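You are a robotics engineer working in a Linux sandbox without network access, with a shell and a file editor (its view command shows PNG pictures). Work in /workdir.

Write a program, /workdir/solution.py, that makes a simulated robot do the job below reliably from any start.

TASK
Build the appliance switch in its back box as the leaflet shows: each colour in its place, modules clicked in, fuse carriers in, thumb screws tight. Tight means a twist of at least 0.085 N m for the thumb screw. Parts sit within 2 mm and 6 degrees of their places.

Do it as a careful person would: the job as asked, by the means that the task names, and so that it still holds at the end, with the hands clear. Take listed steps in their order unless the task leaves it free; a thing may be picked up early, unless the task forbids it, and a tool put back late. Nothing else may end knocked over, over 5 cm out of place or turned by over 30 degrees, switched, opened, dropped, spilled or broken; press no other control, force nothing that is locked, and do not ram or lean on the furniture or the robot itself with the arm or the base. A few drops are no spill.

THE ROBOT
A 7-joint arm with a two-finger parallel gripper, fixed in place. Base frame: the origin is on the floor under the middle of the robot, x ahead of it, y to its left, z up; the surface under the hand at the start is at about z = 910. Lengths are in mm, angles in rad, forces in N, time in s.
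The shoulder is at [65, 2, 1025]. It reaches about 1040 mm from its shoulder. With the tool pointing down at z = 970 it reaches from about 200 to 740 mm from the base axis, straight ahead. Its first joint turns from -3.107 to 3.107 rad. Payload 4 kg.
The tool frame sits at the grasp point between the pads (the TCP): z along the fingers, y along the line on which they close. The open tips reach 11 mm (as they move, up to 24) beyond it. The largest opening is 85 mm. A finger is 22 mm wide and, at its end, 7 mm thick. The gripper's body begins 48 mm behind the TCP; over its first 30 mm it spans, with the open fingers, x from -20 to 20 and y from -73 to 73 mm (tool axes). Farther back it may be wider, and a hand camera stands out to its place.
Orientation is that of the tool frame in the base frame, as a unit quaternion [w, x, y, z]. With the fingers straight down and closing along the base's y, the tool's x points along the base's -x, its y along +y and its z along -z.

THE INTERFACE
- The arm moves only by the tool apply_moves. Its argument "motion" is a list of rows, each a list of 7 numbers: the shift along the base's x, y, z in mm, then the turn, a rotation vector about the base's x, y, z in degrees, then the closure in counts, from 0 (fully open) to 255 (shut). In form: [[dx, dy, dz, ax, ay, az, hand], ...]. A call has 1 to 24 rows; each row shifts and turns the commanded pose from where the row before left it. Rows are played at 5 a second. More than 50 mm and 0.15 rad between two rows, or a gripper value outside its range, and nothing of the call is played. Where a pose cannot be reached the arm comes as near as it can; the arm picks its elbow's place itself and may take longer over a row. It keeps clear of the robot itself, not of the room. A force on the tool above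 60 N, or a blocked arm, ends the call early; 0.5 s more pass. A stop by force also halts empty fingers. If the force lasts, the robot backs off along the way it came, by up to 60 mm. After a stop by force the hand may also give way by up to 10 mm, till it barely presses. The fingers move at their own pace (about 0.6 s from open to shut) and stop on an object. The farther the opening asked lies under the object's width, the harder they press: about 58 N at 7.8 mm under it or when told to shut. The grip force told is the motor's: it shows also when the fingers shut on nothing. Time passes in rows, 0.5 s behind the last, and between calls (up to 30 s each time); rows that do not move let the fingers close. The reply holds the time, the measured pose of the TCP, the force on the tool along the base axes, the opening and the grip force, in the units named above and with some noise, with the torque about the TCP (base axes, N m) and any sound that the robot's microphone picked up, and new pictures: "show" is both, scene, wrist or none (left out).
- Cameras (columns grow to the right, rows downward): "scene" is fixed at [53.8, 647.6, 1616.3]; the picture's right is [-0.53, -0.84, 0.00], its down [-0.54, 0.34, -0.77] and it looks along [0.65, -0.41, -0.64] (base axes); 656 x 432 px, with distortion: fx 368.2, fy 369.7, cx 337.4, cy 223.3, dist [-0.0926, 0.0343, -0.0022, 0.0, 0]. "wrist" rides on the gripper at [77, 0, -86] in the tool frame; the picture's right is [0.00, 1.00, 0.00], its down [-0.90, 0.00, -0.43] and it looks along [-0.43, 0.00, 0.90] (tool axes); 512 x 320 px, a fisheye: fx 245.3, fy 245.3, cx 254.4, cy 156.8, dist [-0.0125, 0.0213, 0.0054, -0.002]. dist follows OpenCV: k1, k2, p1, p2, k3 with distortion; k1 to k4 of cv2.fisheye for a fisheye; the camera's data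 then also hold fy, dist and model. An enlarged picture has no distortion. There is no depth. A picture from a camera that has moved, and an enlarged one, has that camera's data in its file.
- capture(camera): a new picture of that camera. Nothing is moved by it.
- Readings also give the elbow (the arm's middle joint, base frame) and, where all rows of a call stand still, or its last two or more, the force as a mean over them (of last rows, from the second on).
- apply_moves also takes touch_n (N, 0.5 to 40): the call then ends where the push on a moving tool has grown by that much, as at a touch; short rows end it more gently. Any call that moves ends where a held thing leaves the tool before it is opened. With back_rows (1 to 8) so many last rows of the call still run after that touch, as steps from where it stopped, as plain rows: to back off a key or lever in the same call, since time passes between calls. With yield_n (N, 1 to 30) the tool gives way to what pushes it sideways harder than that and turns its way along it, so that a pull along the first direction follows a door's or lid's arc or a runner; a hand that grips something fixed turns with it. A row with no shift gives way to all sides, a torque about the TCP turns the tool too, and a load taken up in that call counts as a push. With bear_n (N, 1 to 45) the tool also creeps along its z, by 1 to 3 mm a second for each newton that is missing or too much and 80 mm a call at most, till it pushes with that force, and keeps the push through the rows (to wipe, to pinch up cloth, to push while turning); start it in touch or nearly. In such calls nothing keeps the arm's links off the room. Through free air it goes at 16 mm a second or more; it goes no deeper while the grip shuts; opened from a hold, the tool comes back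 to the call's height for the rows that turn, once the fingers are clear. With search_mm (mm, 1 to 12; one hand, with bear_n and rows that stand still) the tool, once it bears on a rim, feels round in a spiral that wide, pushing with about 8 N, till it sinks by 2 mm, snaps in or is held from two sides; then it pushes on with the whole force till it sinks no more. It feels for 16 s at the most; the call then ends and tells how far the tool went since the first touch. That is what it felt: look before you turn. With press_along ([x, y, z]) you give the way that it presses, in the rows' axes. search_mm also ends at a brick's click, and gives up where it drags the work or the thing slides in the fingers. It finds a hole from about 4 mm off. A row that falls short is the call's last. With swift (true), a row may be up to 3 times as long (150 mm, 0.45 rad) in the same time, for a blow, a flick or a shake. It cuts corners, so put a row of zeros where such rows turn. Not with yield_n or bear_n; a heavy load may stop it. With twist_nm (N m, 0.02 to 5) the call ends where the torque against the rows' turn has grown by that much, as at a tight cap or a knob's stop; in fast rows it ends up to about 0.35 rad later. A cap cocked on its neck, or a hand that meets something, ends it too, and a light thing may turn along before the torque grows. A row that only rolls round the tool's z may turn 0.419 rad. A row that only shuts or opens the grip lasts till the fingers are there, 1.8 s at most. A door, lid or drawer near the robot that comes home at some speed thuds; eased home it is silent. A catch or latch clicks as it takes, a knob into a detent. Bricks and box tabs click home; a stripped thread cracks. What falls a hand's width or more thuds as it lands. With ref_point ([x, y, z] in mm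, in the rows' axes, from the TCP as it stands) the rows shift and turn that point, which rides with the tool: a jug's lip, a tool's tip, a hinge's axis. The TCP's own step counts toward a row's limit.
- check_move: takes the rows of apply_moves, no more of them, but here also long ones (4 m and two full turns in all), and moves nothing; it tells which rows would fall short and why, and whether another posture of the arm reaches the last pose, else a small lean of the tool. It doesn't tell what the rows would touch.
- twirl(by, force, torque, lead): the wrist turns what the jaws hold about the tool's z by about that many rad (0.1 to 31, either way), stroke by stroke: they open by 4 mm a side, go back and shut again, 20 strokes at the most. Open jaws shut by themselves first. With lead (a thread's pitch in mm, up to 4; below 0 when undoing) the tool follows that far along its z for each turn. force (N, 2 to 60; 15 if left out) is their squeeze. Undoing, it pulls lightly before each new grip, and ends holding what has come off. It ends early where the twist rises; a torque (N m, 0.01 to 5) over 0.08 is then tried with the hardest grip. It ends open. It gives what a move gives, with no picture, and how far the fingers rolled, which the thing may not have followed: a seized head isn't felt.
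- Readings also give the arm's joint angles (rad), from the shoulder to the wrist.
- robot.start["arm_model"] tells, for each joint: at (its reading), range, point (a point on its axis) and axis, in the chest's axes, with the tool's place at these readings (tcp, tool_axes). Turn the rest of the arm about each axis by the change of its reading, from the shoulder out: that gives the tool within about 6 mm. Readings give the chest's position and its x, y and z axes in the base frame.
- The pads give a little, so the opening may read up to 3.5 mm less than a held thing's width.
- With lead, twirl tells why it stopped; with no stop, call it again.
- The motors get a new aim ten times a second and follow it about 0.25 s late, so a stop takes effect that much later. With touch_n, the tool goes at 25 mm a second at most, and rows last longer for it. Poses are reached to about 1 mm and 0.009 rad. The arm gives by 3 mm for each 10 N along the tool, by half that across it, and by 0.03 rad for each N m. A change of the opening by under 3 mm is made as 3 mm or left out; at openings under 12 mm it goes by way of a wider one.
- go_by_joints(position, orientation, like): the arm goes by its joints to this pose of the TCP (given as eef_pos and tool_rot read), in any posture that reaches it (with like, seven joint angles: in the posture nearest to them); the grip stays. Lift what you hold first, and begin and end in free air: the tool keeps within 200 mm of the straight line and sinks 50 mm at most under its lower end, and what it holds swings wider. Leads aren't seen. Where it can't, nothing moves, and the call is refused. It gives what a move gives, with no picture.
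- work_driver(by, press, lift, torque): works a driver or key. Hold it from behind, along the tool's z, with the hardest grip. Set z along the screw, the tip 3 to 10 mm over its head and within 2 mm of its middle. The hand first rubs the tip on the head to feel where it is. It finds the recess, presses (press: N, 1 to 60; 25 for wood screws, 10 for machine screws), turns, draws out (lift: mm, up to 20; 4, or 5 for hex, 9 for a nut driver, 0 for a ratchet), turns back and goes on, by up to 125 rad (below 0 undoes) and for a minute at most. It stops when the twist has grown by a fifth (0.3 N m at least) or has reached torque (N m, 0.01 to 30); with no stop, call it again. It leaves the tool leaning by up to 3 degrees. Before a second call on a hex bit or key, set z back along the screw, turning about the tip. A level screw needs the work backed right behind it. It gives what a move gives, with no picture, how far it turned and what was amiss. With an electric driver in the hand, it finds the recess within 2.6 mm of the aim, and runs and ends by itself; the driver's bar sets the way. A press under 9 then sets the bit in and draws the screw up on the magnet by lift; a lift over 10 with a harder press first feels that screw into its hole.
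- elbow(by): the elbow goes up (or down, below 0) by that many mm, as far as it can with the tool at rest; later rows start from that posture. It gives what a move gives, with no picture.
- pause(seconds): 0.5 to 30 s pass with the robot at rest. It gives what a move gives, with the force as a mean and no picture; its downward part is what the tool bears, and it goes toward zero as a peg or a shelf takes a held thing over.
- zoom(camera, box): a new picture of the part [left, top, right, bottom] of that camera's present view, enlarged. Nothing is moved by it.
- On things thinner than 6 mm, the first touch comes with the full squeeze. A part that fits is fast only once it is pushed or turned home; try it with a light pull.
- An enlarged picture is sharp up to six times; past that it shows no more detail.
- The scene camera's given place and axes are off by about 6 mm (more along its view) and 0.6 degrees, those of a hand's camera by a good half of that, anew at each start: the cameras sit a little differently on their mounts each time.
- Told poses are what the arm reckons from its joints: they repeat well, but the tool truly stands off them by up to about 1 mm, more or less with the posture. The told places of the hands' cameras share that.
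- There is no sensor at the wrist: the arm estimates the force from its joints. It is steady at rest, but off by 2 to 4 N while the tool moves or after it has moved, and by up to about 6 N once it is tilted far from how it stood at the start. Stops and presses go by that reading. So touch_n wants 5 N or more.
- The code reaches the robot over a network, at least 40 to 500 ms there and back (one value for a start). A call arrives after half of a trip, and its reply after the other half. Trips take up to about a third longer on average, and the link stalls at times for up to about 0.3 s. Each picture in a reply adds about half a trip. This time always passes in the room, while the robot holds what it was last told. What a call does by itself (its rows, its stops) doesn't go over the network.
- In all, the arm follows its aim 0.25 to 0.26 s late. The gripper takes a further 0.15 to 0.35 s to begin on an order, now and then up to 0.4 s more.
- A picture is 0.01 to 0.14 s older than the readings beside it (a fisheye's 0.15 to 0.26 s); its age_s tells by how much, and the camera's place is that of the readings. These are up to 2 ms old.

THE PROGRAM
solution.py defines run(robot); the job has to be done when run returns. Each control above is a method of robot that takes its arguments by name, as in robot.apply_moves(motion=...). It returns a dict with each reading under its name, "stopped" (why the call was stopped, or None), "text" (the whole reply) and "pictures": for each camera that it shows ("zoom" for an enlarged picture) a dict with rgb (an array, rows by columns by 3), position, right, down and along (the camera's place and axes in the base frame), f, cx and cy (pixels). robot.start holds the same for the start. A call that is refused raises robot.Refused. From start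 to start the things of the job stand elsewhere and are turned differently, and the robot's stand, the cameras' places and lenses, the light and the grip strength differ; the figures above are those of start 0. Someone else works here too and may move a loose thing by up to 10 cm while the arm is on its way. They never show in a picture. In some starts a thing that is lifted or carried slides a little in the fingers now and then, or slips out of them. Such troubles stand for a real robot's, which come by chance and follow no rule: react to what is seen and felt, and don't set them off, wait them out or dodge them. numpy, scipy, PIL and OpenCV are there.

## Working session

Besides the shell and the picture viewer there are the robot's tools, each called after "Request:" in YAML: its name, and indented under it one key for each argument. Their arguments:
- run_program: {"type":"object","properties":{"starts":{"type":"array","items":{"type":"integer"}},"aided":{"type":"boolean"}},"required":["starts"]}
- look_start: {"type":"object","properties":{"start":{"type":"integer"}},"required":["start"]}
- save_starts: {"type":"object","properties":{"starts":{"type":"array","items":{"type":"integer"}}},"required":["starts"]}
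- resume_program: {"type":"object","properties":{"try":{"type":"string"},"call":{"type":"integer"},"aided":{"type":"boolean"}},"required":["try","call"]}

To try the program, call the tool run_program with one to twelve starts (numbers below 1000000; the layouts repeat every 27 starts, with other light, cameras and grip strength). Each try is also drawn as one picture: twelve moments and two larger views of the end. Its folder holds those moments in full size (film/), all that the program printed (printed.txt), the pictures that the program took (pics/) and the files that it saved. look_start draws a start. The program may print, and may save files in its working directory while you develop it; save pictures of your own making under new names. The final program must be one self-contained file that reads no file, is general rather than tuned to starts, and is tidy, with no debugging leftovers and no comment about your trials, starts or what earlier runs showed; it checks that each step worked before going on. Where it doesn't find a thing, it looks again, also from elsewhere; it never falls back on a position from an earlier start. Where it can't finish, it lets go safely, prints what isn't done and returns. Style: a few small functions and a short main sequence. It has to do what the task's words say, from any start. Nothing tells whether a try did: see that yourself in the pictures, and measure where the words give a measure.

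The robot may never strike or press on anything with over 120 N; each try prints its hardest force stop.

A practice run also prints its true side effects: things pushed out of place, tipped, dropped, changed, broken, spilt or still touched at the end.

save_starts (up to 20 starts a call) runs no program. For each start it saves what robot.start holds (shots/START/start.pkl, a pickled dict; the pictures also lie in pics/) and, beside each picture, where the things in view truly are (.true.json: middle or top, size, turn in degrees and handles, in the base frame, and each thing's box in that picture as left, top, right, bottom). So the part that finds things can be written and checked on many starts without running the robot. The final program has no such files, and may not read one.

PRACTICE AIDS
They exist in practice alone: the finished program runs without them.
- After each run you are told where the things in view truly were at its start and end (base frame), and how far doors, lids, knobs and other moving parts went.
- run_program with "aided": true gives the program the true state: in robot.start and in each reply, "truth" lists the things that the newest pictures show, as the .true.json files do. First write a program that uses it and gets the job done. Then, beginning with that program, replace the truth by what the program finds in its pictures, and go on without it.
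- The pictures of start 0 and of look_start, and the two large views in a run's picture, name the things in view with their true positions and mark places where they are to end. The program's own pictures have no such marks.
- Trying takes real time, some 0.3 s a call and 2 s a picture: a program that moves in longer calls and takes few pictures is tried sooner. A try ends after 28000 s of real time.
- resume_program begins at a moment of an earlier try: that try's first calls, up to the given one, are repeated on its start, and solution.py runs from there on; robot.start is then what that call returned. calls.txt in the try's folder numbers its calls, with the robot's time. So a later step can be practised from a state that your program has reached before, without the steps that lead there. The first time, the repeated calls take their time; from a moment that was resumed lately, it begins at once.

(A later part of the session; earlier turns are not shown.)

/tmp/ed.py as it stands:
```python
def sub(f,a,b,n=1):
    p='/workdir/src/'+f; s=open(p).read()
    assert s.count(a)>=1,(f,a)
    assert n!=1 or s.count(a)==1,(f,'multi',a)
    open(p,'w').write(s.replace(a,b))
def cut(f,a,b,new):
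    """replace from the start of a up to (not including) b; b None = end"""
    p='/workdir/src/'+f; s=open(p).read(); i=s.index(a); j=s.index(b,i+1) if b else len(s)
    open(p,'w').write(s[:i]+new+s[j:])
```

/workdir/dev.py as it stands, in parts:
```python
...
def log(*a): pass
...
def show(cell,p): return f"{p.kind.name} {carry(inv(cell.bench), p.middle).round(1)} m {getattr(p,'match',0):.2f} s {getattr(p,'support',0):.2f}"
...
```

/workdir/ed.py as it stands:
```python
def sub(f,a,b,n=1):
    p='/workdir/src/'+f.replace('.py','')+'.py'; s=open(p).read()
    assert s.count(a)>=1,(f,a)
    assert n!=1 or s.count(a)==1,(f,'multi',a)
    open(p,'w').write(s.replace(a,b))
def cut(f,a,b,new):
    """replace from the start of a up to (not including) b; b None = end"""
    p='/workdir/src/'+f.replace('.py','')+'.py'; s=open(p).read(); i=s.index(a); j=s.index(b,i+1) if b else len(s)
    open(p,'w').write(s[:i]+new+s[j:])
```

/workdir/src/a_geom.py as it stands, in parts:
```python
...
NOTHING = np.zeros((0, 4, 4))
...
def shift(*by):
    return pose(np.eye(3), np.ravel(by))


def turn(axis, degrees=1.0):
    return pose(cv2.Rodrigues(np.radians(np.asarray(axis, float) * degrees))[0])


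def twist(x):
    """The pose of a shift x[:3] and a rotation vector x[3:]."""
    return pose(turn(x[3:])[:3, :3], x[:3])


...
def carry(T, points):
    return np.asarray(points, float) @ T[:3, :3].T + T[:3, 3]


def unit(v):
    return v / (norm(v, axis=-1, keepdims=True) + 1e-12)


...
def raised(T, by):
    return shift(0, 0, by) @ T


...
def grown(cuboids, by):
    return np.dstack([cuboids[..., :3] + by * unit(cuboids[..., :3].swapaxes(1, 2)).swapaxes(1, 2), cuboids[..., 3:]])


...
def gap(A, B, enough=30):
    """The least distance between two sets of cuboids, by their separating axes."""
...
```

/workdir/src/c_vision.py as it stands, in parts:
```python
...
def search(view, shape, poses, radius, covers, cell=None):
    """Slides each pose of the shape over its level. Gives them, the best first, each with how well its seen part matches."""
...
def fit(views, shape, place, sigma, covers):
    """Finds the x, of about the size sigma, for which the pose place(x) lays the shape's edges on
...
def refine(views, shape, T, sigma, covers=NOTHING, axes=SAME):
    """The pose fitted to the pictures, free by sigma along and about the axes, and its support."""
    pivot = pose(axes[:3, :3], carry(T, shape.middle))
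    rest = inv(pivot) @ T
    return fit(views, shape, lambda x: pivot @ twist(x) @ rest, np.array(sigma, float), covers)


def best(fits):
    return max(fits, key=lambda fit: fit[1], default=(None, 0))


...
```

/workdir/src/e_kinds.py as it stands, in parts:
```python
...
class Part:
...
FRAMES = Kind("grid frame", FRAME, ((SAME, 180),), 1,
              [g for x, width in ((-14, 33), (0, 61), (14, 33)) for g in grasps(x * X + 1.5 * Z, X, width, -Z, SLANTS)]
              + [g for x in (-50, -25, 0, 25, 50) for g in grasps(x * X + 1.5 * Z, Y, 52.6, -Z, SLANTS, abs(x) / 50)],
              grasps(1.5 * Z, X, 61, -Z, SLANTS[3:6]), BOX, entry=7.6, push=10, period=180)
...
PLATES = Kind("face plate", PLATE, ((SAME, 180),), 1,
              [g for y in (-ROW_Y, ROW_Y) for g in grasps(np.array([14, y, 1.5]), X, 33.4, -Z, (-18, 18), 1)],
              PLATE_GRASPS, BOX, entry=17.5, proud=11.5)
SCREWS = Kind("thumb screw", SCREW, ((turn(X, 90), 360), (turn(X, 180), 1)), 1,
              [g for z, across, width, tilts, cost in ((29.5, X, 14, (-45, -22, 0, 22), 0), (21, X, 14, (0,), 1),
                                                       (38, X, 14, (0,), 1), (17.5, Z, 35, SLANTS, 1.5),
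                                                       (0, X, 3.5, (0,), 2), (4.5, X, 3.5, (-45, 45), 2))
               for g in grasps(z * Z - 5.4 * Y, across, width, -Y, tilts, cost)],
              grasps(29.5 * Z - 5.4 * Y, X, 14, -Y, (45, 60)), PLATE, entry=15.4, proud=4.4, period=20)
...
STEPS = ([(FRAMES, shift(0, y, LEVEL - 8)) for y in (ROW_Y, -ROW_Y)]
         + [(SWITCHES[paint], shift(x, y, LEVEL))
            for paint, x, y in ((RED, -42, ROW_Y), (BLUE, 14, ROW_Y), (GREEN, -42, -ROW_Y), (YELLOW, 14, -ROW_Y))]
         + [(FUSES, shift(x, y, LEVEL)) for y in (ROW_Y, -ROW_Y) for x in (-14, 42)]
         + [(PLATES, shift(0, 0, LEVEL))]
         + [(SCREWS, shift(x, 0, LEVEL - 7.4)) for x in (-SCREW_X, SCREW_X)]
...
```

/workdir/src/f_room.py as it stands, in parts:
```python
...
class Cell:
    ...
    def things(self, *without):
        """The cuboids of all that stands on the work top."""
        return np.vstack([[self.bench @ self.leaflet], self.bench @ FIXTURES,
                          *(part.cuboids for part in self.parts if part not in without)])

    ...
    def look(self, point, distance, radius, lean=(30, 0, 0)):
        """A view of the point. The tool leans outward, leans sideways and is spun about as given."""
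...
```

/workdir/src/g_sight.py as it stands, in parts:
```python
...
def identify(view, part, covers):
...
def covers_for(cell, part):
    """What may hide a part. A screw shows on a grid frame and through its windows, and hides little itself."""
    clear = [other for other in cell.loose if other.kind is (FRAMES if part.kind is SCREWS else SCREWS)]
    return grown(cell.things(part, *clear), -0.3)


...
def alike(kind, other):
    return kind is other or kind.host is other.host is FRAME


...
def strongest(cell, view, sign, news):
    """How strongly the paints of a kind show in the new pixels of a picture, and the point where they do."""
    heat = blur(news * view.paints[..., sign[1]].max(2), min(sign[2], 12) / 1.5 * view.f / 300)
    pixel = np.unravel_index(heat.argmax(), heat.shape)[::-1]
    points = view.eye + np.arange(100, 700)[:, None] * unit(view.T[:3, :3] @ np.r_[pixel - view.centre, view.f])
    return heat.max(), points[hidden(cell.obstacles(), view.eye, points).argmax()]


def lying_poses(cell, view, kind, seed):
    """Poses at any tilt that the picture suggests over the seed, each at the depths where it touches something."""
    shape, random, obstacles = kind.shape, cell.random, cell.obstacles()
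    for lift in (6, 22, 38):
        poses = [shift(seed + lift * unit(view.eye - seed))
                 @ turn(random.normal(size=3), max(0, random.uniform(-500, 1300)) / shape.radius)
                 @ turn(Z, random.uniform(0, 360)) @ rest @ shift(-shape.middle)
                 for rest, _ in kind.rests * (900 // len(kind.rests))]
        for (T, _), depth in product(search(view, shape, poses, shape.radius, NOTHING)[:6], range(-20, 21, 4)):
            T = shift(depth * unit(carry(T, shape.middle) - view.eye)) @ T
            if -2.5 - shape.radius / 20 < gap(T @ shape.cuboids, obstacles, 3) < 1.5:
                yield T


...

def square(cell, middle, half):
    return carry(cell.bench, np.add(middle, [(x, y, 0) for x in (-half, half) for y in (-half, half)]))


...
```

View /workdir/v/a.png

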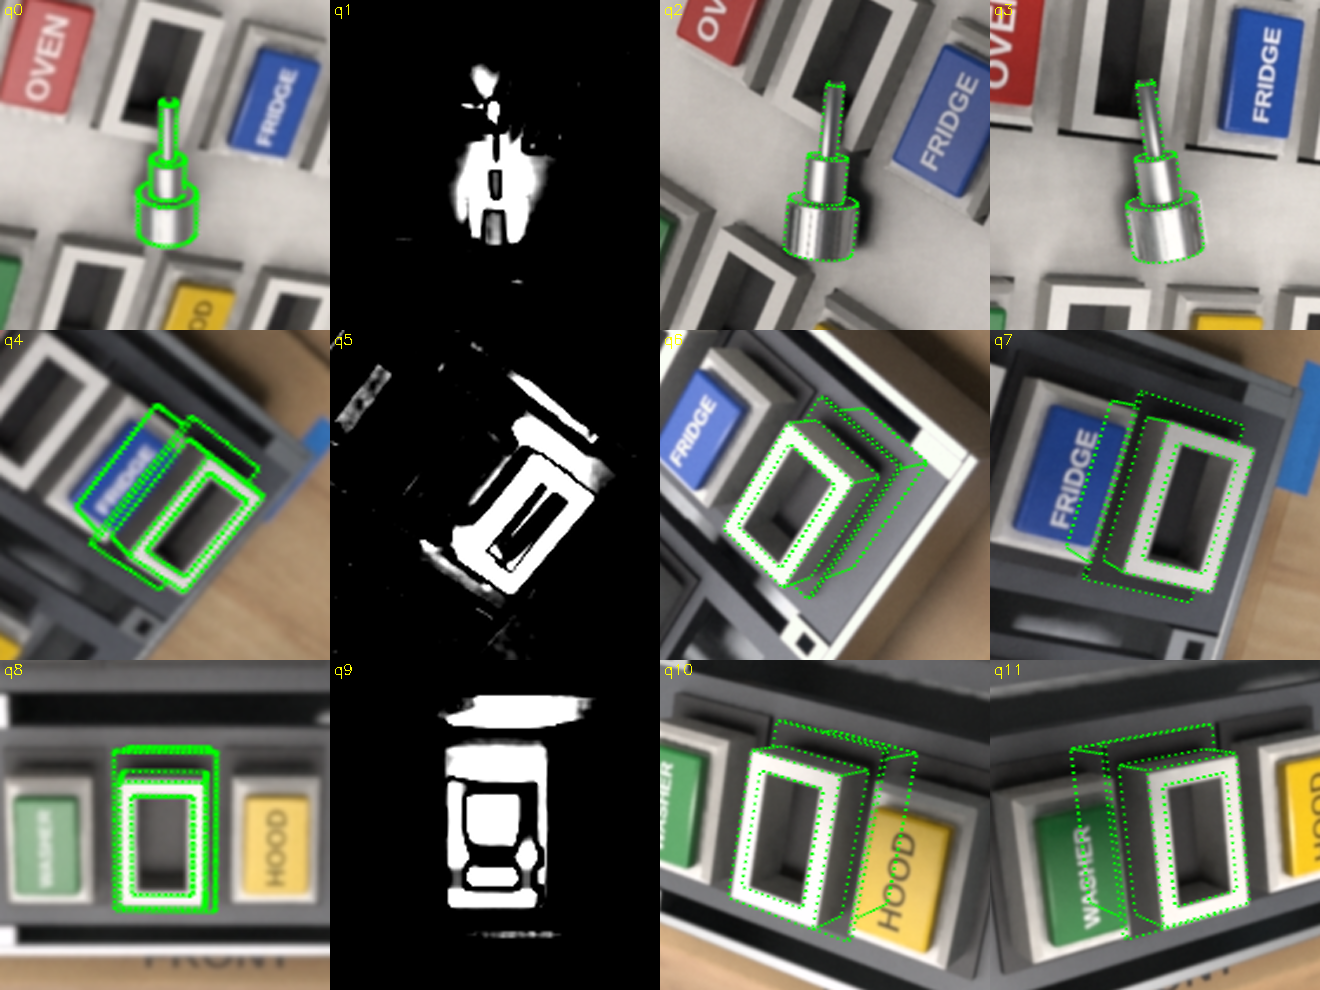

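```bash
cd /workdir && cat > /tmp/e13.py <<'EOF'
from ed import *
cut('g_sight', 'def lying_poses', 'def square', '''def unrest(shape, T, obstacles):
    """How far a pose is from resting on something: it may float, or stick in it."""
    return max(0, abs(gap(T @ shape.cuboids, obstacles, 10) + 0.75) - 2.25)


def lying_poses(cell, view, kind, seed):
    """Poses at any tilt that the picture suggests over the seed, at depths where they rest, and the seats nearby."""
    shape, random, obstacles = kind.shape, cell.random, cell.obstacles()
    for lift, angle in product((6, 22, 38), range(0, 360, 45)):
        poses = [shift(seed + lift * unit(view.eye - seed))
                 @ turn(random.normal(size=3), max(0, random.uniform(-400, 1200)) / shape.radius)
                 @ turn(Z, angle + random.uniform(0, 45)) @ rest @ shift(-shape.middle)
                 for rest, _ in kind.rests * (120 // len(kind.rests))]
        T = search(view, shape, poses, shape.radius, NOTHING)[0][0]
        poses = [shift(depth * unit(carry(T, shape.middle) - view.eye)) @ T for depth in range(-20, 21, 4)]
        yield from (T for T in poses if unrest(shape, T, obstacles) < shape.radius / 30)
    seats = [cell.bench @ seat for other, seat in STEPS if alike(other, kind)]
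    yield from (raised(T, z) for T in seats for z in (0, 8) if norm(T[:3, 3] - seed) < shape.radius + 25)


def shaken(cell, kind, T):
    """A pose some way off from this one. One window of a slab is like the next."""
    middle, slip = kind.shape.middle, 28 * cell.random.integers(-1, 2) * (kind in (FRAMES, PLATES))
    stray = cell.random.normal(size=6) * np.repeat([6, 600 / kind.shape.radius], 3) * cell.random.uniform(0, 1)
    return T @ shift(middle + slip * X) @ twist(stray) @ shift(-middle)


def fit_freely(cell, views, shape, poses, size):
    """The poses fitted to the views with all their freedom, the likeliest first."""
    covers, obstacles, fits = grown(cell.things(), -1), cell.obstacles(), []
    for T in poses:
        with suppress(Trouble):
            T, support = refine(views, shape, T, [size] * 3 + [150 / shape.radius] * 3, covers)
            fits.append((T, support - 0.04 * unrest(shape, T, obstacles)))
    return sorted(fits, key=lambda fit: -fit[1])


def rummage(cell, view, sign, news):
    """Looks for a part that lies anyhow, on or against other things, where a picture shows something new."""
    kind, shape, (heat, seed) = sign[0], sign[0].shape, strongest(cell, view, sign, news)
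    log('rummage', kind.name, heat, carry(inv(cell.bench), seed))  # dev
    if heat < 0.25:
        return
    views = [view] + [cell.look(seed + 20 * Z, 210, shape.radius + 45, (15, side, 0)) for side in (30, -30)]
    view = copy(view)
    view.paints = view.paints * np.float32(0.4 + 0.6 * news[..., None])
    fits = fit_freely(cell, views, shape, lying_poses(cell, view, kind, seed), 2)
    log('rummaged first', len(fits), [round(float(fit[1]), 2) for fit in fits[:3]])  # dev
    for _ in range(2):
        fits += fit_freely(cell, views, shape, [shaken(cell, kind, T) for T, _ in fits[:4] * 4], 3)
        fits.sort(key=lambda fit: -fit[1])
        log('rummaged next', [round(float(fit[1]), 2) for fit in fits[:1]])  # dev
    T, support = best(fit_freely(cell, views, shape, [T for T, _ in fits[:4]], 1.2))
    log('rummaged', [round(float(fit[1]), 2) for fit in fits[:3]], support)  # dev
    if support > (0.55 if kind is SCREWS else 0.48):
        cell.parts.append(Part(kind, T, fallen=True))
        for side_view in views[1:]:
            identify(side_view, cell.parts[-1], covers_for(cell, cell.parts[-1]))
        log('  fallen', show(cell, cell.parts[-1]))  # dev


''')
EOF
./rx /tmp/e13.py; (./rx /tmp/rum.py 022_59:66 022_58:381 022_61:443,519,526 > /tmp/r1.txt 2>&1 & ./rx /tmp/rum.py 022_60:976,1003 022_62:366,378 > /tmp/r2.txt 2>&1; wait); cat /tmp/r1.txt /tmp/r2.txt | cut -c1-200
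```

```text
start59:66 grid frame seed [30. 50. 20.] sup [45] [0.37, 0.37, 0.37] [0.37] truth [13.  1. 41.] tilt 14  cpu 61
start58:381 thumb screw seed [ 3.  7. 57.] sup [58] [0.48, 0.52, 0.69] [0.69] truth [-6. 11. 66.] tilt 92 thumb screw err 0.6 tilt 92 cpu 33
start61:443 module seed [56. 47. 37.] sup [57] [0.64, 0.65, 0.65] [0.64] truth [41. 32. 45.] tilt 0 fuse module err 0.9 tilt 0 cpu 57
start61:519 module seed [56. 47. 37.] sup [62] [0.71, 0.71, 0.71] [0.71] truth [41. 32. 45.] tilt 0 fuse module err 1.0 tilt 2 cpu 56
start61:526 thumb screw seed [56. 17. 31.] sup [120] [0.41, 0.41, 0.41] [0.42]  cpu 36
start60:976 fuse carrier seed [-17. -33.  51.] sup [77] [0.61, 0.63, 0.63] [0.63] truth [-14. -31.  66.] tilt 41 fuse carrier err 1.7 tilt 141 cpu 43
start60:1003 fuse carrier seed [-16. -32.  51.] sup [81] [0.63, 0.68, 0.68] [0.68] truth [-14. -31.  66.] tilt 41 fuse carrier err 1.1 tilt 42 cpu 50
start62:366 module seed [-15. -22.  20.] sup [83] [0.61, 0.61, 0.61] [0.61] truth [-14. -31.  46.] tilt 0 fuse module err 0.8 tilt 1 cpu 66
start62:378 module seed [-15. -23.  21.] sup [92] [0.52, 0.52, 0.52] [0.52] truth [-14. -31.  46.] tilt 0 fuse module err 1.3 tilt 1 cpu 59
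```

```bash
cd /workdir && wc -l src/*.py && cat src/a_geom.py src/b_shapes.py src/d_arm.py src/e_kinds.py src/f_room.py
```

```text
  131 src/a_geom.py
  106 src/b_shapes.py
  198 src/c_vision.py
  154 src/d_arm.py
  115 src/e_kinds.py
  105 src/f_room.py
  351 src/g_sight.py
  115 src/h_plan.py
  311 src/i_work.py
   78 src/j_main.py
   37 src/z_dev.py
 1701 total
"""Builds the appliance switch in its back box, guided by the wrist camera.

Lengths are in mm, turns in degrees, joint angles in rad. A pose is a 4 x 4 matrix, and so is a
cuboid: it maps the cube from -1 to 1. The bench frame lies on the work top under the middle of
the back box, with x to the right and y to the back as seen from the FRONT label.
"""
from contextlib import suppress
from copy import copy
from dataclasses import dataclass
from functools import lru_cache, reduce
from itertools import product

import cv2
import numpy as np
from numpy.linalg import inv, norm
from scipy.optimize import least_squares
from scipy.sparse import csgraph, csr_matrix
from scipy.spatial.transform import Rotation

X, Y, Z = np.eye(3)
SAME = np.eye(4)
NOTHING = np.zeros((0, 4, 4))


class Trouble(Exception):
    """A step did not work as planned."""


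# ---------------------------------------------------------------- geometry

def pose(rotation, position=(0, 0, 0)):
    T = np.eye(4)
    T[:3, :3], T[:3, 3] = rotation, position
    return T


def shift(*by):
    return pose(np.eye(3), np.ravel(by))


def turn(axis, degrees=1.0):
    return pose(cv2.Rodrigues(np.radians(np.asarray(axis, float) * degrees))[0])


def twist(x):
    """The pose of a shift x[:3] and a rotation vector x[3:]."""
    return pose(turn(x[3:])[:3, :3], x[:3])


def untwist(T):
    return np.r_[T[:3, 3], Rotation.from_matrix(T[:3, :3]).as_rotvec(degrees=True)]


def apart(A, B):
    """The distance and the angle between two poses."""
    d = untwist(inv(A) @ B)
    return norm(d[:3]), norm(d[3:])


def carry(T, points):
    return np.asarray(points, float) @ T[:3, :3].T + T[:3, 3]


def unit(v):
    return v / (norm(v, axis=-1, keepdims=True) + 1e-12)


def aimed(position, z, y):
    return pose(np.array([np.cross(y, z), y, z]).T, position)


def heading(v):
    return np.degrees(np.arctan2(v[1], v[0]))


def raised(T, by):
    return shift(0, 0, by) @ T


def backed(T, by):
    return T @ shift(0, 0, -by)


def between(A, B, share):
    return A @ twist(share * untwist(inv(A) @ B))


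def line(start, goal, step=45):
    distance, angle = apart(start, goal)
    n = int(max(distance / step, angle / 8)) + 1
    return [between(start, goal, k / n) for k in range(1, n + 1)]


def cuboid(*spans):
    low, high = np.sort(np.array(spans, float)).T
    return pose(np.diag(high - low) / 2, (high + low) / 2)


def grown(cuboids, by):
    return np.dstack([cuboids[..., :3] + by * unit(cuboids[..., :3].swapaxes(1, 2)).swapaxes(1, 2), cuboids[..., 3:]])


def lowest(cuboids):
    return (cuboids[..., 2, 3] - abs(cuboids[..., 2, :3]).sum(-1)).min(-1)


def gap(A, B, enough=30):
    """The least distance between two sets of cuboids, by their separating axes."""
    reach = abs(A[:, None, :3, :3]).sum(-1) + abs(B[:, :3, :3]).sum(-1)
    i, j = np.nonzero((abs(A[:, None, :3, 3] - B[:, :3, 3]) - reach).max(-1) < enough)
    if not len(i):
        return enough
    a, b = A[i, :3, :3].swapaxes(1, 2), B[j, :3, :3].swapaxes(1, 2)
    axes = unit(np.hstack([a, b, np.cross(a[:, :, None], b[:, None]).reshape(-1, 9, 3)]))
    spans = abs(axes @ np.dstack([(A[i] - B[j])[:, :3, 3:], A[i, :3, :3], B[j, :3, :3]]))
    return min(enough, (spans[..., 0] - spans[..., 1:].sum(-1)).max(1).min())


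def hidden(cuboids, eye, points):
    """Which points lie behind one of the cuboids as seen from eye."""
    rays = points.reshape(-1, 3) - eye
    behind, low, high = np.zeros(len(rays), bool), np.minimum(rays.min(0), 0), np.maximum(rays.max(0), 0)
    for C in cuboids:
        if (abs(C[:3, 3] - eye - (low + high) / 2) < abs(C[:3, :3]).sum(1) + (high - low) / 2).all():
            U = inv(C)
            slope, start = U[:3, :3] @ rays.T + 1e-12, carry(U, eye)[:, None]
            middle, half = -start / slope, 1 / abs(slope)
            behind |= (middle - half).max(0).clip(0) < (middle + half).min(0).clip(None, 1)
    return behind.reshape(points.shape[:-1])


# ---------------------------------------------------------------- shapes

NONE, ANY, DARK, LIGHT, METAL, ORANGE, RED, YELLOW, GREEN, BLUE, TAPE = range(-2, 9)


class Solid:
    """A convex prism or frustum between two rings of corners."""

    def __init__(self, low, high, paint):
        n, corners = len(low), np.vstack([low, high])
        i, j = np.arange(n), np.roll(np.arange(n), -1)
        self.paint, self.cuboid = paint, cuboid(*zip(corners.min(0), corners.max(0)))
        self.normals = unit(np.vstack([np.cross(low[j] - low, high - low), -Z, Z]))
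        self.offsets = (self.normals * np.vstack([low, low[0], high[0]])).sum(1)
        self.edges = corners[np.c_[np.r_[i, i + n, j], np.r_[j, j + n, j + n]]]
        self.faces = np.c_[np.r_[i, i, i], np.r_[[n] * n, [n + 1] * n, j]]
        self.sharp = self.normals[self.faces].prod(1).sum(1) < 0.8

    def depth(self, eye, rays):
        """At which multiple of each ray it enters the solid."""
        slope = self.normals @ rays.T + 1e-9
        t = (self.offsets - 0.02 - self.normals @ eye)[:, None] / slope
        enter, leave = np.where(slope < 0, t, 0).max(0), np.where(slope > 0, t, np.inf).min(0)
        return np.where(enter < leave, enter, np.inf)


class Shape:
    def __init__(self, *solids):
        self.solids, self.cuboids = solids, np.array([s.cuboid for s in solids])
        corners = np.vstack([s.edges[:, 0] for s in solids])
        self.middle, self.radius = (corners.min(0) + corners.max(0)) / 2, norm(np.ptp(corners, axis=0)) / 2
        self.corners, self.paints = corners, sorted({s.paint for s in solids} - {ANY})

    def cast(self, eye, rays):
        """The paint that each ray meets, and how deep it lies."""
        depths, paints = np.array([s.depth(eye, rays) for s in self.solids]), np.array([s.paint for s in self.solids])
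        return np.where(np.isfinite(depths).any(0), paints[depths.argmin(0)], NONE), depths.min(0)

    def outline(self, eye):
        """Points on the edges that are seen from eye, and the edges' directions."""
        edges = []
        for s in self.solids:
            facing = (s.normals @ eye > s.offsets)[s.faces].sum(1)
            edges += list(s.edges[(facing == 1) | (facing == 2) & s.sharp])
        start, span = np.array(edges)[:, 0], np.diff(edges, axis=1)[:, 0]
        counts = (norm(span, axis=1) / (0.8 + self.radius / 40)).round().astype(int)
        k, t = np.repeat(np.arange(len(edges)), counts), np.hstack([(np.arange(n) + 0.5) / n for n in counts if n])
        rays, directions = start[k] + t[:, None] * span[k] - eye, unit(span[k])
        aside, seen = 0.5 * unit(np.cross(rays, directions)), self.cast(eye, rays)[1] > 1
        (left, near), (right, far) = (self.cast(eye, rays + side * aside) for side in (-1, 1))
        real = (left != right) | (abs(np.minimum(near + far, 9) - 2) * norm(rays, axis=1) > 0.25)
        return eye + rays[seen & real], directions[seen & real]


def block(x, y, z, paint, at=(0, 0), taper=0):
    ring = np.array([[-1, -1], [1, -1], [1, 1], [-1, 1]]) / 2
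    sizes = np.array([x, y]) - 2 * np.array([[max(-taper, 0)], [max(taper, 0)]])
    return Solid(*(np.c_[ring * size + at, [height] * 4] for size, height in zip(sizes, z)), paint)


def rod(diameters, z):
    ring = np.array([turn(Z, angle)[:2, 0] for angle in range(0, 360, 30)]) * 0.505
    return Solid(*(np.c_[ring * d, [height] * 12] for d, height in zip(diameters, z)), METAL)


def ladder(length, width, window, z, paint, y=0):
    """A slab with a row of four windows."""
    rail, end, inner = (width - window[1]) / 2, (length - 84 - window[0]) / 2, (z[0] + 0.05, z[1] - 0.05)
    return ([block(length, rail, z, paint, (0, y + s * (width - rail) / 2)) for s in (-1, 1)]
            + [block(28 - window[0], window[1] + 1, inner, paint, (x, y)) for x in (-28, 0, 28)]
            + [block(end, window[1] + 1, inner, paint, (s * (length - end) / 2, y)) for s in (-1, 1)])


def collar(outer, inner, z, paint, at=(0, 0)):
    """A block with an upright hole through it."""
    x, y = np.subtract(outer, inner) / 2
    return ([block(x, outer[1], z, paint, (at[0] + s * (outer[0] - x) / 2, at[1])) for s in (-1, 1)]
            + [block(inner[0] + 0.5, y, (z[0], z[1] - 0.05), paint, (at[0], at[1] + s * (outer[1] - y) / 2))
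               for s in (-1, 1)])


SCREW_X, ROW_Y, COLUMNS_X = 60.3, 31, (-42, -14, 14, 42)
MODULE_BASE = (block(22, 36, (-22, -20), DARK, taper=-2), block(22, 36, (-20, 0), DARK), block(26, 42, (0, 2), DARK))
SWITCH = Shape(*MODULE_BASE, block(21, 32, (2, 12.5), LIGHT), block(21, 32, (12.5, 14), LIGHT, taper=1.5),
               block(16, 25, (14, 17.5), ANY))
FUSE = Shape(*MODULE_BASE, *collar((21, 32), (13, 25), (2, 14), LIGHT))
MODULE = Shape(*MODULE_BASE, block(21, 32, (2, 14), LIGHT), block(15, 25, (14, 14.2), ANY))  # either of the two
FRAME = Shape(*ladder(130.4, 52.6, (23, 37), (0, 8), DARK))
CARRIER = Shape(block(12, 24, (0, 23), ORANGE), block(12, 24, (23, 24), ORANGE, taper=1),
                *(block(12.2, 4.4, (0.1, 5), YELLOW, (0, y)) for y in (-8, 8)))
SCREW = Shape(rod((1.6, 3.5), (0, 1)), rod((3.5, 3.5), (1, 15.4)), rod((8, 8), (15.4, 24.4)), rod((14, 14), (24.4, 35)))
PLATE = Shape(*(s for y in (-ROW_Y, ROW_Y) for s in ladder(146, 35, (22.6, 33.6), (0, 8), LIGHT, y)[2:]),
              *(block(146, 25.2, (0, 8), LIGHT, (0, y)) for y in (-60.4, 60.4)),
              block(2 * SCREW_X - 4.2, 28.4, (0, 8), LIGHT),
              *(block(10.6, 28.4, (0, 8), LIGHT, (x, 0)) for x in (-67.7, 67.7)),
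              *(block(6, 12.1, (0, 7.95), LIGHT, (x * SCREW_X, y)) for x in (-1, 1) for y in (-8.15, 8.15)))
BOX = Shape(*collar((137.2, 131.5), (132, 126), (18, 49.1), METAL), block(132, 126, (18, 20.7), METAL),
            *(block(10.2, 126, (20.7, 41.5), METAL, (x * 60.9, 0)) for x in (-1, 1)),
            *(block(10.2, 5, (41.5, 48.7), METAL, (x * 60.9, y)) for x in (-1, 1) for y in (-60.5, 60.5)),
            *(s for x in (-1, 1) for s in collar((10.2, 8), (4.2, 4.2), (41.5, 49.1), METAL, (x * 60.9, 0))))
PLATE_STAND = shift(285.5, -35.5, 22)
BENCH = Shape(*(block(20, 35, (0, 18), TAPE, (x, y)) for x in (-97, 97) for y in (-60, 60)),
              block(137, 132, (20, 50), METAL),
              *(block(146, 26, (22, 30), LIGHT, PLATE_STAND[:2, 3] + (0, y)) for y in (-60, 0, 60)),
              *(block(19, 96, (22, 30), LIGHT, PLATE_STAND[:2, 3] + (x, 0)) for x in (-63, 63)))
LEAFLET, LEAFLET_FOOT = (Shape(block(430, 6, (0, height), LIGHT, (0, 3))) for height in (305, 60))
# ---------------------------------------------------------------- the arm

SHOULDER, UPPER_ARM, FOREARM, HAND = np.array([60, 0, 1025.]), 420.7, 314.3, 309.5
JOINT_LOW = np.array([-2.4, -0.65, -1, 0.3, -2.0, 0.35, -2.8])
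JOINT_HIGH = np.array([2.4, 1.45, 1, 2.42, 2.0, 1.98, 2.8])


def joints_for(T):
    """Joint angles with the elbow upright, for one tool pose or a stack of them."""
    d = T[..., :3, 3] - HAND * T[..., :3, 2] - SHOULDER
    bend = np.arccos(np.clip(((d * d).sum(-1) - UPPER_ARM ** 2 - FOREARM ** 2) / (2 * UPPER_ARM * FOREARM), -1, 1))
    pan = np.arctan2(d[..., 1], d[..., 0])
    lean = np.arctan2(np.hypot(d[..., 0], d[..., 1]), d[..., 2]) - np.arctan2(
        FOREARM * np.sin(bend), UPPER_ARM + FOREARM * np.cos(bend))
    forearm = Rotation.from_euler("ZY", np.c_[pan.ravel(), np.ravel(lean + bend)]).inv().as_matrix()
    M = forearm.reshape(*pan.shape, 3, 3) @ (T[..., :3, :3] * [-1, -1, 1])
    return np.stack([pan, lean, 0 * pan, bend, -np.arctan2(M[..., 1, 2], M[..., 0, 2]),
                     np.arccos(np.clip(M[..., 2, 2], -1, 1)), -np.arctan2(M[..., 2, 1], -M[..., 2, 0])], -1)


def elbow_for(q):
    return shift(SHOULDER) @ turn(Z, np.degrees(q[0])) @ turn(Y, np.degrees(q[1])) @ shift(UPPER_ARM * Z) @ turn(
        Y, np.degrees(q[3]))


def pose_for(q):
    roll, bend, spin = np.degrees(q[4:])
    return elbow_for(q) @ shift(FOREARM * Z) @ turn(Z, -roll) @ turn(Y, bend) @ turn(Z, 180 - spin) @ shift(HAND * Z)


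def home(point):
    """The pose drawn in toward the robot from a point, with the camera on the far side."""
    return pose_for([np.radians(heading(point - SHOULDER)), -0.25, 0, 1.9, 0, 0.9, 0])


def leeway(T):
    """How far (rad) the arm stays inside its working range at these tool poses."""
    q = joints_for(T)
    return np.minimum(q - JOINT_LOW, JOINT_HIGH - q).min(-1)


def tip_reach(opening):
    """How far the finger tips stand beyond the TCP."""
    return min(24.0, np.sqrt(57.15 ** 2 - (opening / 2 - 4.9) ** 2) - 32.2)


@lru_cache(None)
def fingers(shut, wide):
    """The cuboids that the fingers sweep between two openings."""
    tip = tip_reach(shut)
    return np.array([cuboid((-x, x), (side * shut / 2, side * (wide / 2 + y)), (tip - 60, tip - back))
                     for side in (-1, 1) for x, y, back in ((11, 7, 0), (11, 10, 8), (20, 14, 34), (13, 33, 41))])


PALM = np.array([cuboid((-20, 20), (-73, 73), (-112, -48)), cuboid((-42, 42), (-42, 42), (-150, -70)),
                 cuboid((-50, 50), (-50, 50), (-360, -135)), cuboid((30, 85), (-48, 48), (-187, -133)),
                 cuboid((20, 97), (-22, 22), (-135, -68))])


def body(T, load):
    """The cuboids of the forearm, the palm and the load (given in the tool frame) at a tool pose."""
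    forearm = elbow_for(joints_for(T)) @ cuboid((-48, 48), (-58, 58), (-50, FOREARM + 15))
    return np.vstack([forearm[None], T @ PALM, T @ load])


def glide(start, goal):
    """Rows along a straight line, over which the wrist's joints turn evenly."""
    a, b = joints_for(start), joints_for(goal)
    distance, angle = apart(start, goal)
    n = int(max(distance / 47, angle / 8.2)) + 1
    while True:
        rows = [pose(pose_for(a + (b - a) * t)[:3, :3], start[:3, 3] + (goal - start)[:3, 3] * t)
                for t in np.linspace(0, 1, n + 1)]
        if max(apart(*pair)[1] for pair in zip(rows, rows[1:])) < 8.3:
            return rows[1:]
        n += 1 + n // 10


class Arm:
    """The robot's controls in terms of poses. T is the measured pose of the tool, aim the commanded one."""

    def __init__(self, robot):
        self.robot = robot
        self.read(robot.start)
        self.asked, self.lens = min(self.opening, 85), robot.start["pictures"]["wrist"]
        self.camera, wood = inv(self.T) @ camera_pose(self.lens), wood_colour(np.float32(self.lens["rgb"] / 255))
        self.gains = WOOD * wood[1] / wood

    def read(self, reply):
        self.reply, self.opening = reply, reply["opening"]
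        self.T = self.aim = pose(Rotation.from_quat(np.roll(reply["tool_rot"], -1)).as_matrix(), reply["eef_pos"])
        note(self)  # dev
        return reply["stopped"]

    def play(self, poses, **options):
        """Goes through the poses, one a row. Tells why it stopped early, if it did."""
        rows = [[*(T - last)[:3, 3], *untwist(T @ inv(last))[3:], round(255 - 3 * self.asked)]
                for last, T in zip([self.aim] + poses, poses)]
        for i in range(0, len(rows), 24):
            if self.read(self.robot.apply_moves(motion=np.array(rows[i:i + 24]).tolist(), **options)):
                return self.reply["stopped"]
        if "bear_n" not in options and max(apart(self.T, poses[-1])) < 2.5:
            self.aim = between(poses[-1], self.T, 0.35)

    def move(self, poses):
        if self.play(poses):
            raise Trouble(f"the move was stopped: {self.reply['stopped']}")

    def slide(self, goal, step=20):
        self.move(line(self.aim, goal, step))

    def feel(self, goal, force=6):
        """Goes straight toward the goal until it touches something. Gives the way that is left."""
        self.play(line(self.aim, goal, 20), touch_n=force)
        return apart(self.T, goal)[0]

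    def bear(self, force, rows, **options):
        """Pushes straight down. Tells whether something was heard to snap in."""
        self.play([self.aim] * rows, bear_n=force, press_along=[0, 0, -1], **options)
        return "snap" in self.reply["text"]

    def wiggle(self, force, radius):
        """Pushes down while the tool goes round its place in a widening circle."""
        rows = [shift(radius * min(1, k / 8) * turn(Z, 45 * k)[:3, 0]) @ self.aim for k in range(1, 17)]
        self.play(rows + [self.aim] * 2, bear_n=force, press_along=[0, 0, -1])

    def grip(self, opening):
        self.asked = min(max(opening, 0), 85)
        self.play([self.aim])

    def unwind(self):
        """Spins the hand to the middle of its range."""
        for _ in range(2):
            self.slide(self.aim @ turn(Z, np.degrees(self.reply["joint angles"][6]) * 0.9))

    def straighten(self):
        """Brings the elbow upright again where it has drifted aside. To be done in free air."""
        upright = joints_for(self.T)
        if abs(self.reply["joint angles"] - upright).max() > 0.6:
            with suppress(self.robot.Refused):
                self.read(self.robot.go_by_joints(
                    position=self.reply["eef_pos"], orientation=self.reply["tool_rot"], like=upright.tolist()))

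    def view(self, point, radius):
        """An enlarged wrist picture that shows a ball around the point."""
        v, size = carry(inv(self.T @ self.camera), point), np.array(self.lens["rgb"].shape[1::-1])
        middle = [self.lens["cx"], self.lens["cy"]] + self.lens["f"] * np.arctan2(norm(v[:2]), v[2]) * unit(v[:2])
        half = int(np.clip(self.lens["f"] * np.arctan2(radius, norm(v)), 44, size.min() / 2))
        middle = np.clip(middle, half, size - half).astype(int)
        picture = self.robot.zoom(camera="wrist", box=np.r_[middle - half, middle + half].tolist())["pictures"]["zoom"]
        hand = np.vstack([fingers(round(self.opening) - 1, round(self.opening) + 2), PALM[:2]])
        return View(picture, self.T @ self.camera, self.T @ hand, self.gains)


# ---------------------------------------------------------------- the parts

@dataclass(frozen=True, eq=False)
class Grasp:
    T: np.ndarray  # the tool's pose in the part's frame
    width: float
    cost: float


@dataclass(frozen=True, eq=False)
class Kind:
    name: str
    shape: Shape
    rests: tuple  # the ways in which it can lie, each with the period of its turn about the vertical
    steady: int  # how many of those it may be put down in
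    grasps: list  # to move it about
    finals: list  # to put it into its seat
    host: Shape  # what it goes into
    entry: float  # how far above its seat it meets the host
    push: float = 0
    proud: float = 0  # how far above its seat it is let go
    period: int = 360  # the turn that leaves it the same in its seat


@dataclass(eq=False)
class Part:
    kind: Kind
    T: np.ndarray
    seated: bool = False
    sure: bool = False  # whether it has been seen from close by
    fallen: bool = False  # whether it lies anyhow, on or against other things
    faults: int = 0  # how often it could not be fitted
    felt: float = 0  # how far above its seat it was last felt

    @property
    def middle(self):
        return carry(self.T, self.kind.shape.middle)

    @property
    def cuboids(self):
        return self.T @ self.kind.shape.cuboids


SLANTS = (-60, -45, -32, -18, 0, 18, 32, 45, 60)


def grasps(point, across, width, way=-Z, tilts=(0,), cost=0):
    """Grasps that close along across, and come in along way with the fingers' leading corners to the point."""
    found = []
    for tilt, y in product(tilts, (across, -across)):
        z = carry(turn(across, tilt), way)
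        side = z - (z @ way) * way
        found.append(Grasp(aimed(point + 11 * (side - norm(side) * way) - tip_reach(width) * z, z, y), width, cost))
    return found


def all_round(centre, across, width, reach, cost=0):
    return [grasp for way in (X, Y, Z, -X, -Y, -Z) if not way @ across
            for grasp in grasps(centre + reach * way, across, width, way, SLANTS, cost)]


def edgeways(centre, across, width, reach):
    """Grasps that come in over the edges of a part, by which it can be rolled onto its next side."""
    ways = [carry(turn(across, angle), np.roll(across, 1)) for angle in range(45, 360, 90)]
    return [grasp for way in ways for grasp in grasps(centre + reach * way, across, width, way, (-13, 0, 13), 1)]


def module(name, shape):
    top = shape.corners[:, 2].max()
    return Kind(name, shape, ((turn(Y, -84.3), 360), (SAME, 180), (turn(X, 81.5), 360), (turn(Y, 180), 180)), 2,
                all_round(Z, Y, 42, 8) + all_round(Z, X, 26, 8, 0.3) + all_round((top - 22) / 2 * Z, Z, top + 22, 7, 1.5)
                + grasps(Z + 7 * X, Y, 42, -X, SLANTS[3:6], 1.5) + edgeways(Z, Y, 42, 4),
                grasps(3 * Z, Y, 32), FRAME, entry=22, push=40)


MODULES, FUSES = module("module", MODULE), module("fuse module", FUSE)
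LABELS = {RED: "OVEN", BLUE: "FRIDGE", GREEN: "WASHER", YELLOW: "HOOD"}
SWITCHES = {paint: module(f"{name} switch", SWITCH)
            for paint, name in ((RED, "red"), (BLUE, "blue"), (GREEN, "green"), (YELLOW, "yellow"))}
FRAMES = Kind("grid frame", FRAME, ((SAME, 180),), 1,
              [g for x, width in ((-14, 33), (0, 61), (14, 33)) for g in grasps(x * X + 1.5 * Z, X, width, -Z, SLANTS)]
              + [g for x in (-50, -25, 0, 25, 50) for g in grasps(x * X + 1.5 * Z, Y, 52.6, -Z, SLANTS, abs(x) / 50)],
              grasps(1.5 * Z, X, 61, -Z, SLANTS[3:6]), BOX, entry=7.6, push=10, period=180)
PLATE_GRASPS = [g for y in (-ROW_Y, ROW_Y) for g in grasps(np.array([14, y, 2.5]), X, 33.4)]
PLATES = Kind("face plate", PLATE, ((SAME, 180),), 1,
              [g for y in (-ROW_Y, ROW_Y) for g in grasps(np.array([14, y, 1.5]), X, 33.4, -Z, (-18, 18), 1)],
              PLATE_GRASPS, BOX, entry=17.5, proud=11.5)
SCREWS = Kind("thumb screw", SCREW, ((turn(X, 90), 360), (turn(X, 180), 1)), 1,
              [g for z, across, width, tilts, cost in ((29.5, X, 14, (-45, -22, 0, 22), 0), (21, X, 14, (0,), 1),
                                                       (38, X, 14, (0,), 1), (17.5, Z, 35, SLANTS, 1.5),
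                                                       (0, X, 3.5, (0,), 2), (4.5, X, 3.5, (-45, 45), 2))
               for g in grasps(z * Z - 5.4 * Y, across, width, -Y, tilts, cost)],
              grasps(29.5 * Z - 5.4 * Y, X, 14, -Y, (45, 60)), PLATE, entry=15.4, proud=4.4, period=20)
ON_RAIL = turn(X, 105), 360  # the rest of a screw whose shank lies on a grid frame
CARRIERS = Kind("fuse carrier", CARRIER, ((SAME, 180), (turn(Y, 90), 90), (turn(Y, -90), 0)), 3,
                all_round(12 * Z, Y, 24, 4) + all_round(12 * Z, X, 12, 4)
                + edgeways(12 * Z, Y, 24, -3.5) + edgeways(12 * Z, X, 12, -3.5)
                + grasps(19.5 * Z, Y, 24, -Z, SLANTS[3:6], 1.5) + grasps(19.5 * Z, X, 12, -Z, SLANTS[3:6], 1.5),
                grasps(15 * Z, Y, 24) + grasps(15 * Z, X, 12), FUSE, entry=12, push=25, period=180)
BOXES = Kind("back box", BOX, (), 0, [], [], None, 0)

LEVEL = 49.5  # of the grid frames' top
STEPS = ([(FRAMES, shift(0, y, LEVEL - 8)) for y in (ROW_Y, -ROW_Y)]
         + [(SWITCHES[paint], shift(x, y, LEVEL))
            for paint, x, y in ((RED, -42, ROW_Y), (BLUE, 14, ROW_Y), (GREEN, -42, -ROW_Y), (YELLOW, 14, -ROW_Y))]
         + [(FUSES, shift(x, y, LEVEL)) for y in (ROW_Y, -ROW_Y) for x in (-14, 42)]
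         + [(PLATES, shift(0, 0, LEVEL))]
         + [(SCREWS, shift(x, 0, LEVEL - 7.4)) for x in (-SCREW_X, SCREW_X)]
         + [(CARRIERS, shift(x, y, LEVEL + 2)) for y in (ROW_Y, -ROW_Y) for x in (-14, 42)])


def laid(shape, R, point):
    """The shape turned by R, with its middle over the point and its underside level with it."""
    T = R @ shift(-shape.middle)
    return shift(point - carry(T, shape.corners)[:, 2].min() * Z) @ T
# ---------------------------------------------------------------- the room

TOP_HEIGHT = 910
TOP = cuboid((-2000, 2000), (-2000, 2000), (-200, -2))
ROOM = np.array([cuboid((-2000, 2000), (445, 900), (0, 900)), cuboid((-2000, 310), (128, 900), (498, 900)),
                 cuboid((-2000, 310), (95, 900), (525, 900))])
FIXTURES = np.array([cuboid((-96, 96), (-90, 90), (0, 18)), cuboid((232, 339), (-102, 31), (0, 22)),
                     cuboid((233, 317), (75, 106), (0, 22)), cuboid((-700, -428), (-3, 246), (0, 84)),
                     cuboid((-472, -438), (-112, -78), (0, 15)), cuboid((-700, -490), (-118, -65), (0, 100))])
LEAFLET_LEAN = turn(X, -29.5)
HOVER = 60  # how far back from a grasp the hand looks at it


def ways(start, goal, bench):
    """Ways between two tool poses, as rows: straight, over the things, along the front, and roundabout."""
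    def over(T, height, forward=0):
        return shift(max(0, bench[2, 3] + height - T[2, 3]) * Z - forward * bench[:3, 1]) @ T

    ends, random = (start, goal), np.random.default_rng(0)
    detours = [(height, []) for height in (0, 70, 85, 100, 115, 130, 145, 160)]
    detours += [(low, [over(T, high, max(0, (inv(bench) @ T)[1, 3] - 20)) for T in ends])
                for high, low in product((110, 140, 180), (110, 70, 0))]
    detours += [(random.uniform(60, 130), [shift(bench[:3, 0] * random.uniform(-80, 80)) @ over(
        T, random.uniform(100, 200), random.uniform(0, 150)) for T in ends]) for _ in range(25)]
    detours += [(height, [home(T[:3, 3]) for T in ends]) for height in (0, 110)]
    for height, vias in detours:
        corners = [start, over(start, height), *vias, over(goal, height), goal]
        legs = [glide(a, b) for a, b in zip(corners, corners[1:]) if max(apart(a, b)) > 0.01] or [[goal]]
        yield [T for leg in legs for T in leg + leg[-1:]]


class Cell:
    """The arm and what is known of the things around it. A held part's pose is kept in the tool frame."""

    def __init__(self, robot):
        self.arm, self.parts, self.held, self.grasp, self.bench = Arm(robot), [], None, None, SAME
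        self.random = np.random.default_rng(0)
        self.at_first, self.before = {}, None  # the first survey, and the overview after the last step that was done
        self.leaflet = shift(0, 205, 0) @ LEAFLET_LEAN @ cuboid((-400, 400), (0, 60), (0, 320))
        globals()['CELL'] = self  # dev

    @property
    def loose(self):
        return [part for part in self.parts if not part.seated]

    def things(self, *without):
        """The cuboids of all that stands on the work top."""
        return np.vstack([[self.bench @ self.leaflet], self.bench @ FIXTURES,
                          *(part.cuboids for part in self.parts if part not in without)])

    def obstacles(self, *without):
        return np.vstack([[self.bench @ TOP], self.bench @ ROOM, self.things(*without)])

    def load(self):
        """The cuboids of the fingers and of what they hold, in the tool frame."""
        openings = sorted((round(self.arm.opening), round(self.arm.asked)))
        return np.vstack([fingers(*openings), self.held.cuboids if self.held else NOTHING])

    def route(self, goal):
        """Rows from the tool to the goal: the simplest way with ample room, else the roomiest; or None."""
        def room(T):  # a part is carried low, so that it would not fall far
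            return min(gap(body(T, NOTHING), obstacles), gap(T @ load, obstacles) * (1.6 if self.held else 1))

        start, load, obstacles = self.arm.aim, self.load(), self.obstacles()
        ends, best = [(T, room(T)) for T in (start, goal)], (0.7, None)
        slack = min(0, *leeway(np.array([start, goal]))) - 0.04
        for rows in ways(start, goal, self.bench):
            if leeway(np.array(rows)).min() < slack:
                continue
            lack = 0
            for T in rows + [between(a, b, 0.5) for a, b in zip([start] + rows, rows)]:
                need = min(25, *(there + 0.2 * norm((T - end)[:3, 3]) for end, there in ends))
                lack = max(lack, (need - 1 - room(T)) / max(need, 2))
                if lack >= best[0]:
                    break
            else:
                best = lack, rows + [goal]
                if lack < 0.3:
                    break
        return best[1]

    def travel(self, goal):
        rows = self.route(goal)
        if not rows:
            raise Trouble("there is no free way")
        self.arm.move(rows)

    def rise(self):
        """Lifts the tool clear of the things on the work top, as far as the cabinet above allows."""
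        rows = line(self.arm.aim, raised(self.arm.aim, max(0, self.bench[2, 3] + 140 - self.arm.aim[2, 3])), 15)
        self.arm.play([T for T in rows if gap(body(T, NOTHING), self.bench @ ROOM) > 8] or [self.arm.aim])

    def look(self, point, distance, radius, lean=(30, 0, 0)):
        """A view of the point. The tool leans outward, leans sideways and is spun about as given."""
        load, obstacles, options = self.load(), self.obstacles(), []
        radial = turn(Z, heading(point - SHOULDER))
        for *angles, share in product(range(0, 61, 15), range(-30, 31, 15), range(-120, 121, 30), (1, 0.8)):
            R = radial @ turn(Y, -angles[0]) @ turn(X, 180 + angles[1]) @ turn(Z, angles[2]) @ self.arm.camera
            T = pose(R[:3, :3], point - distance * share * R[:3, 2]) @ inv(self.arm.camera)
            options.append((norm(np.subtract(angles, lean) / (15, 15, 30)) + 8 * (1 - share), T))
        for _, T in sorted(options, key=lambda option: option[0]):
            if leeway(T) > 0.1 and gap(body(T, load), obstacles) > 20 and self.route(T):
                self.travel(T)
                return self.arm.view(point, radius)
        raise Trouble("there is no place to look from")
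```

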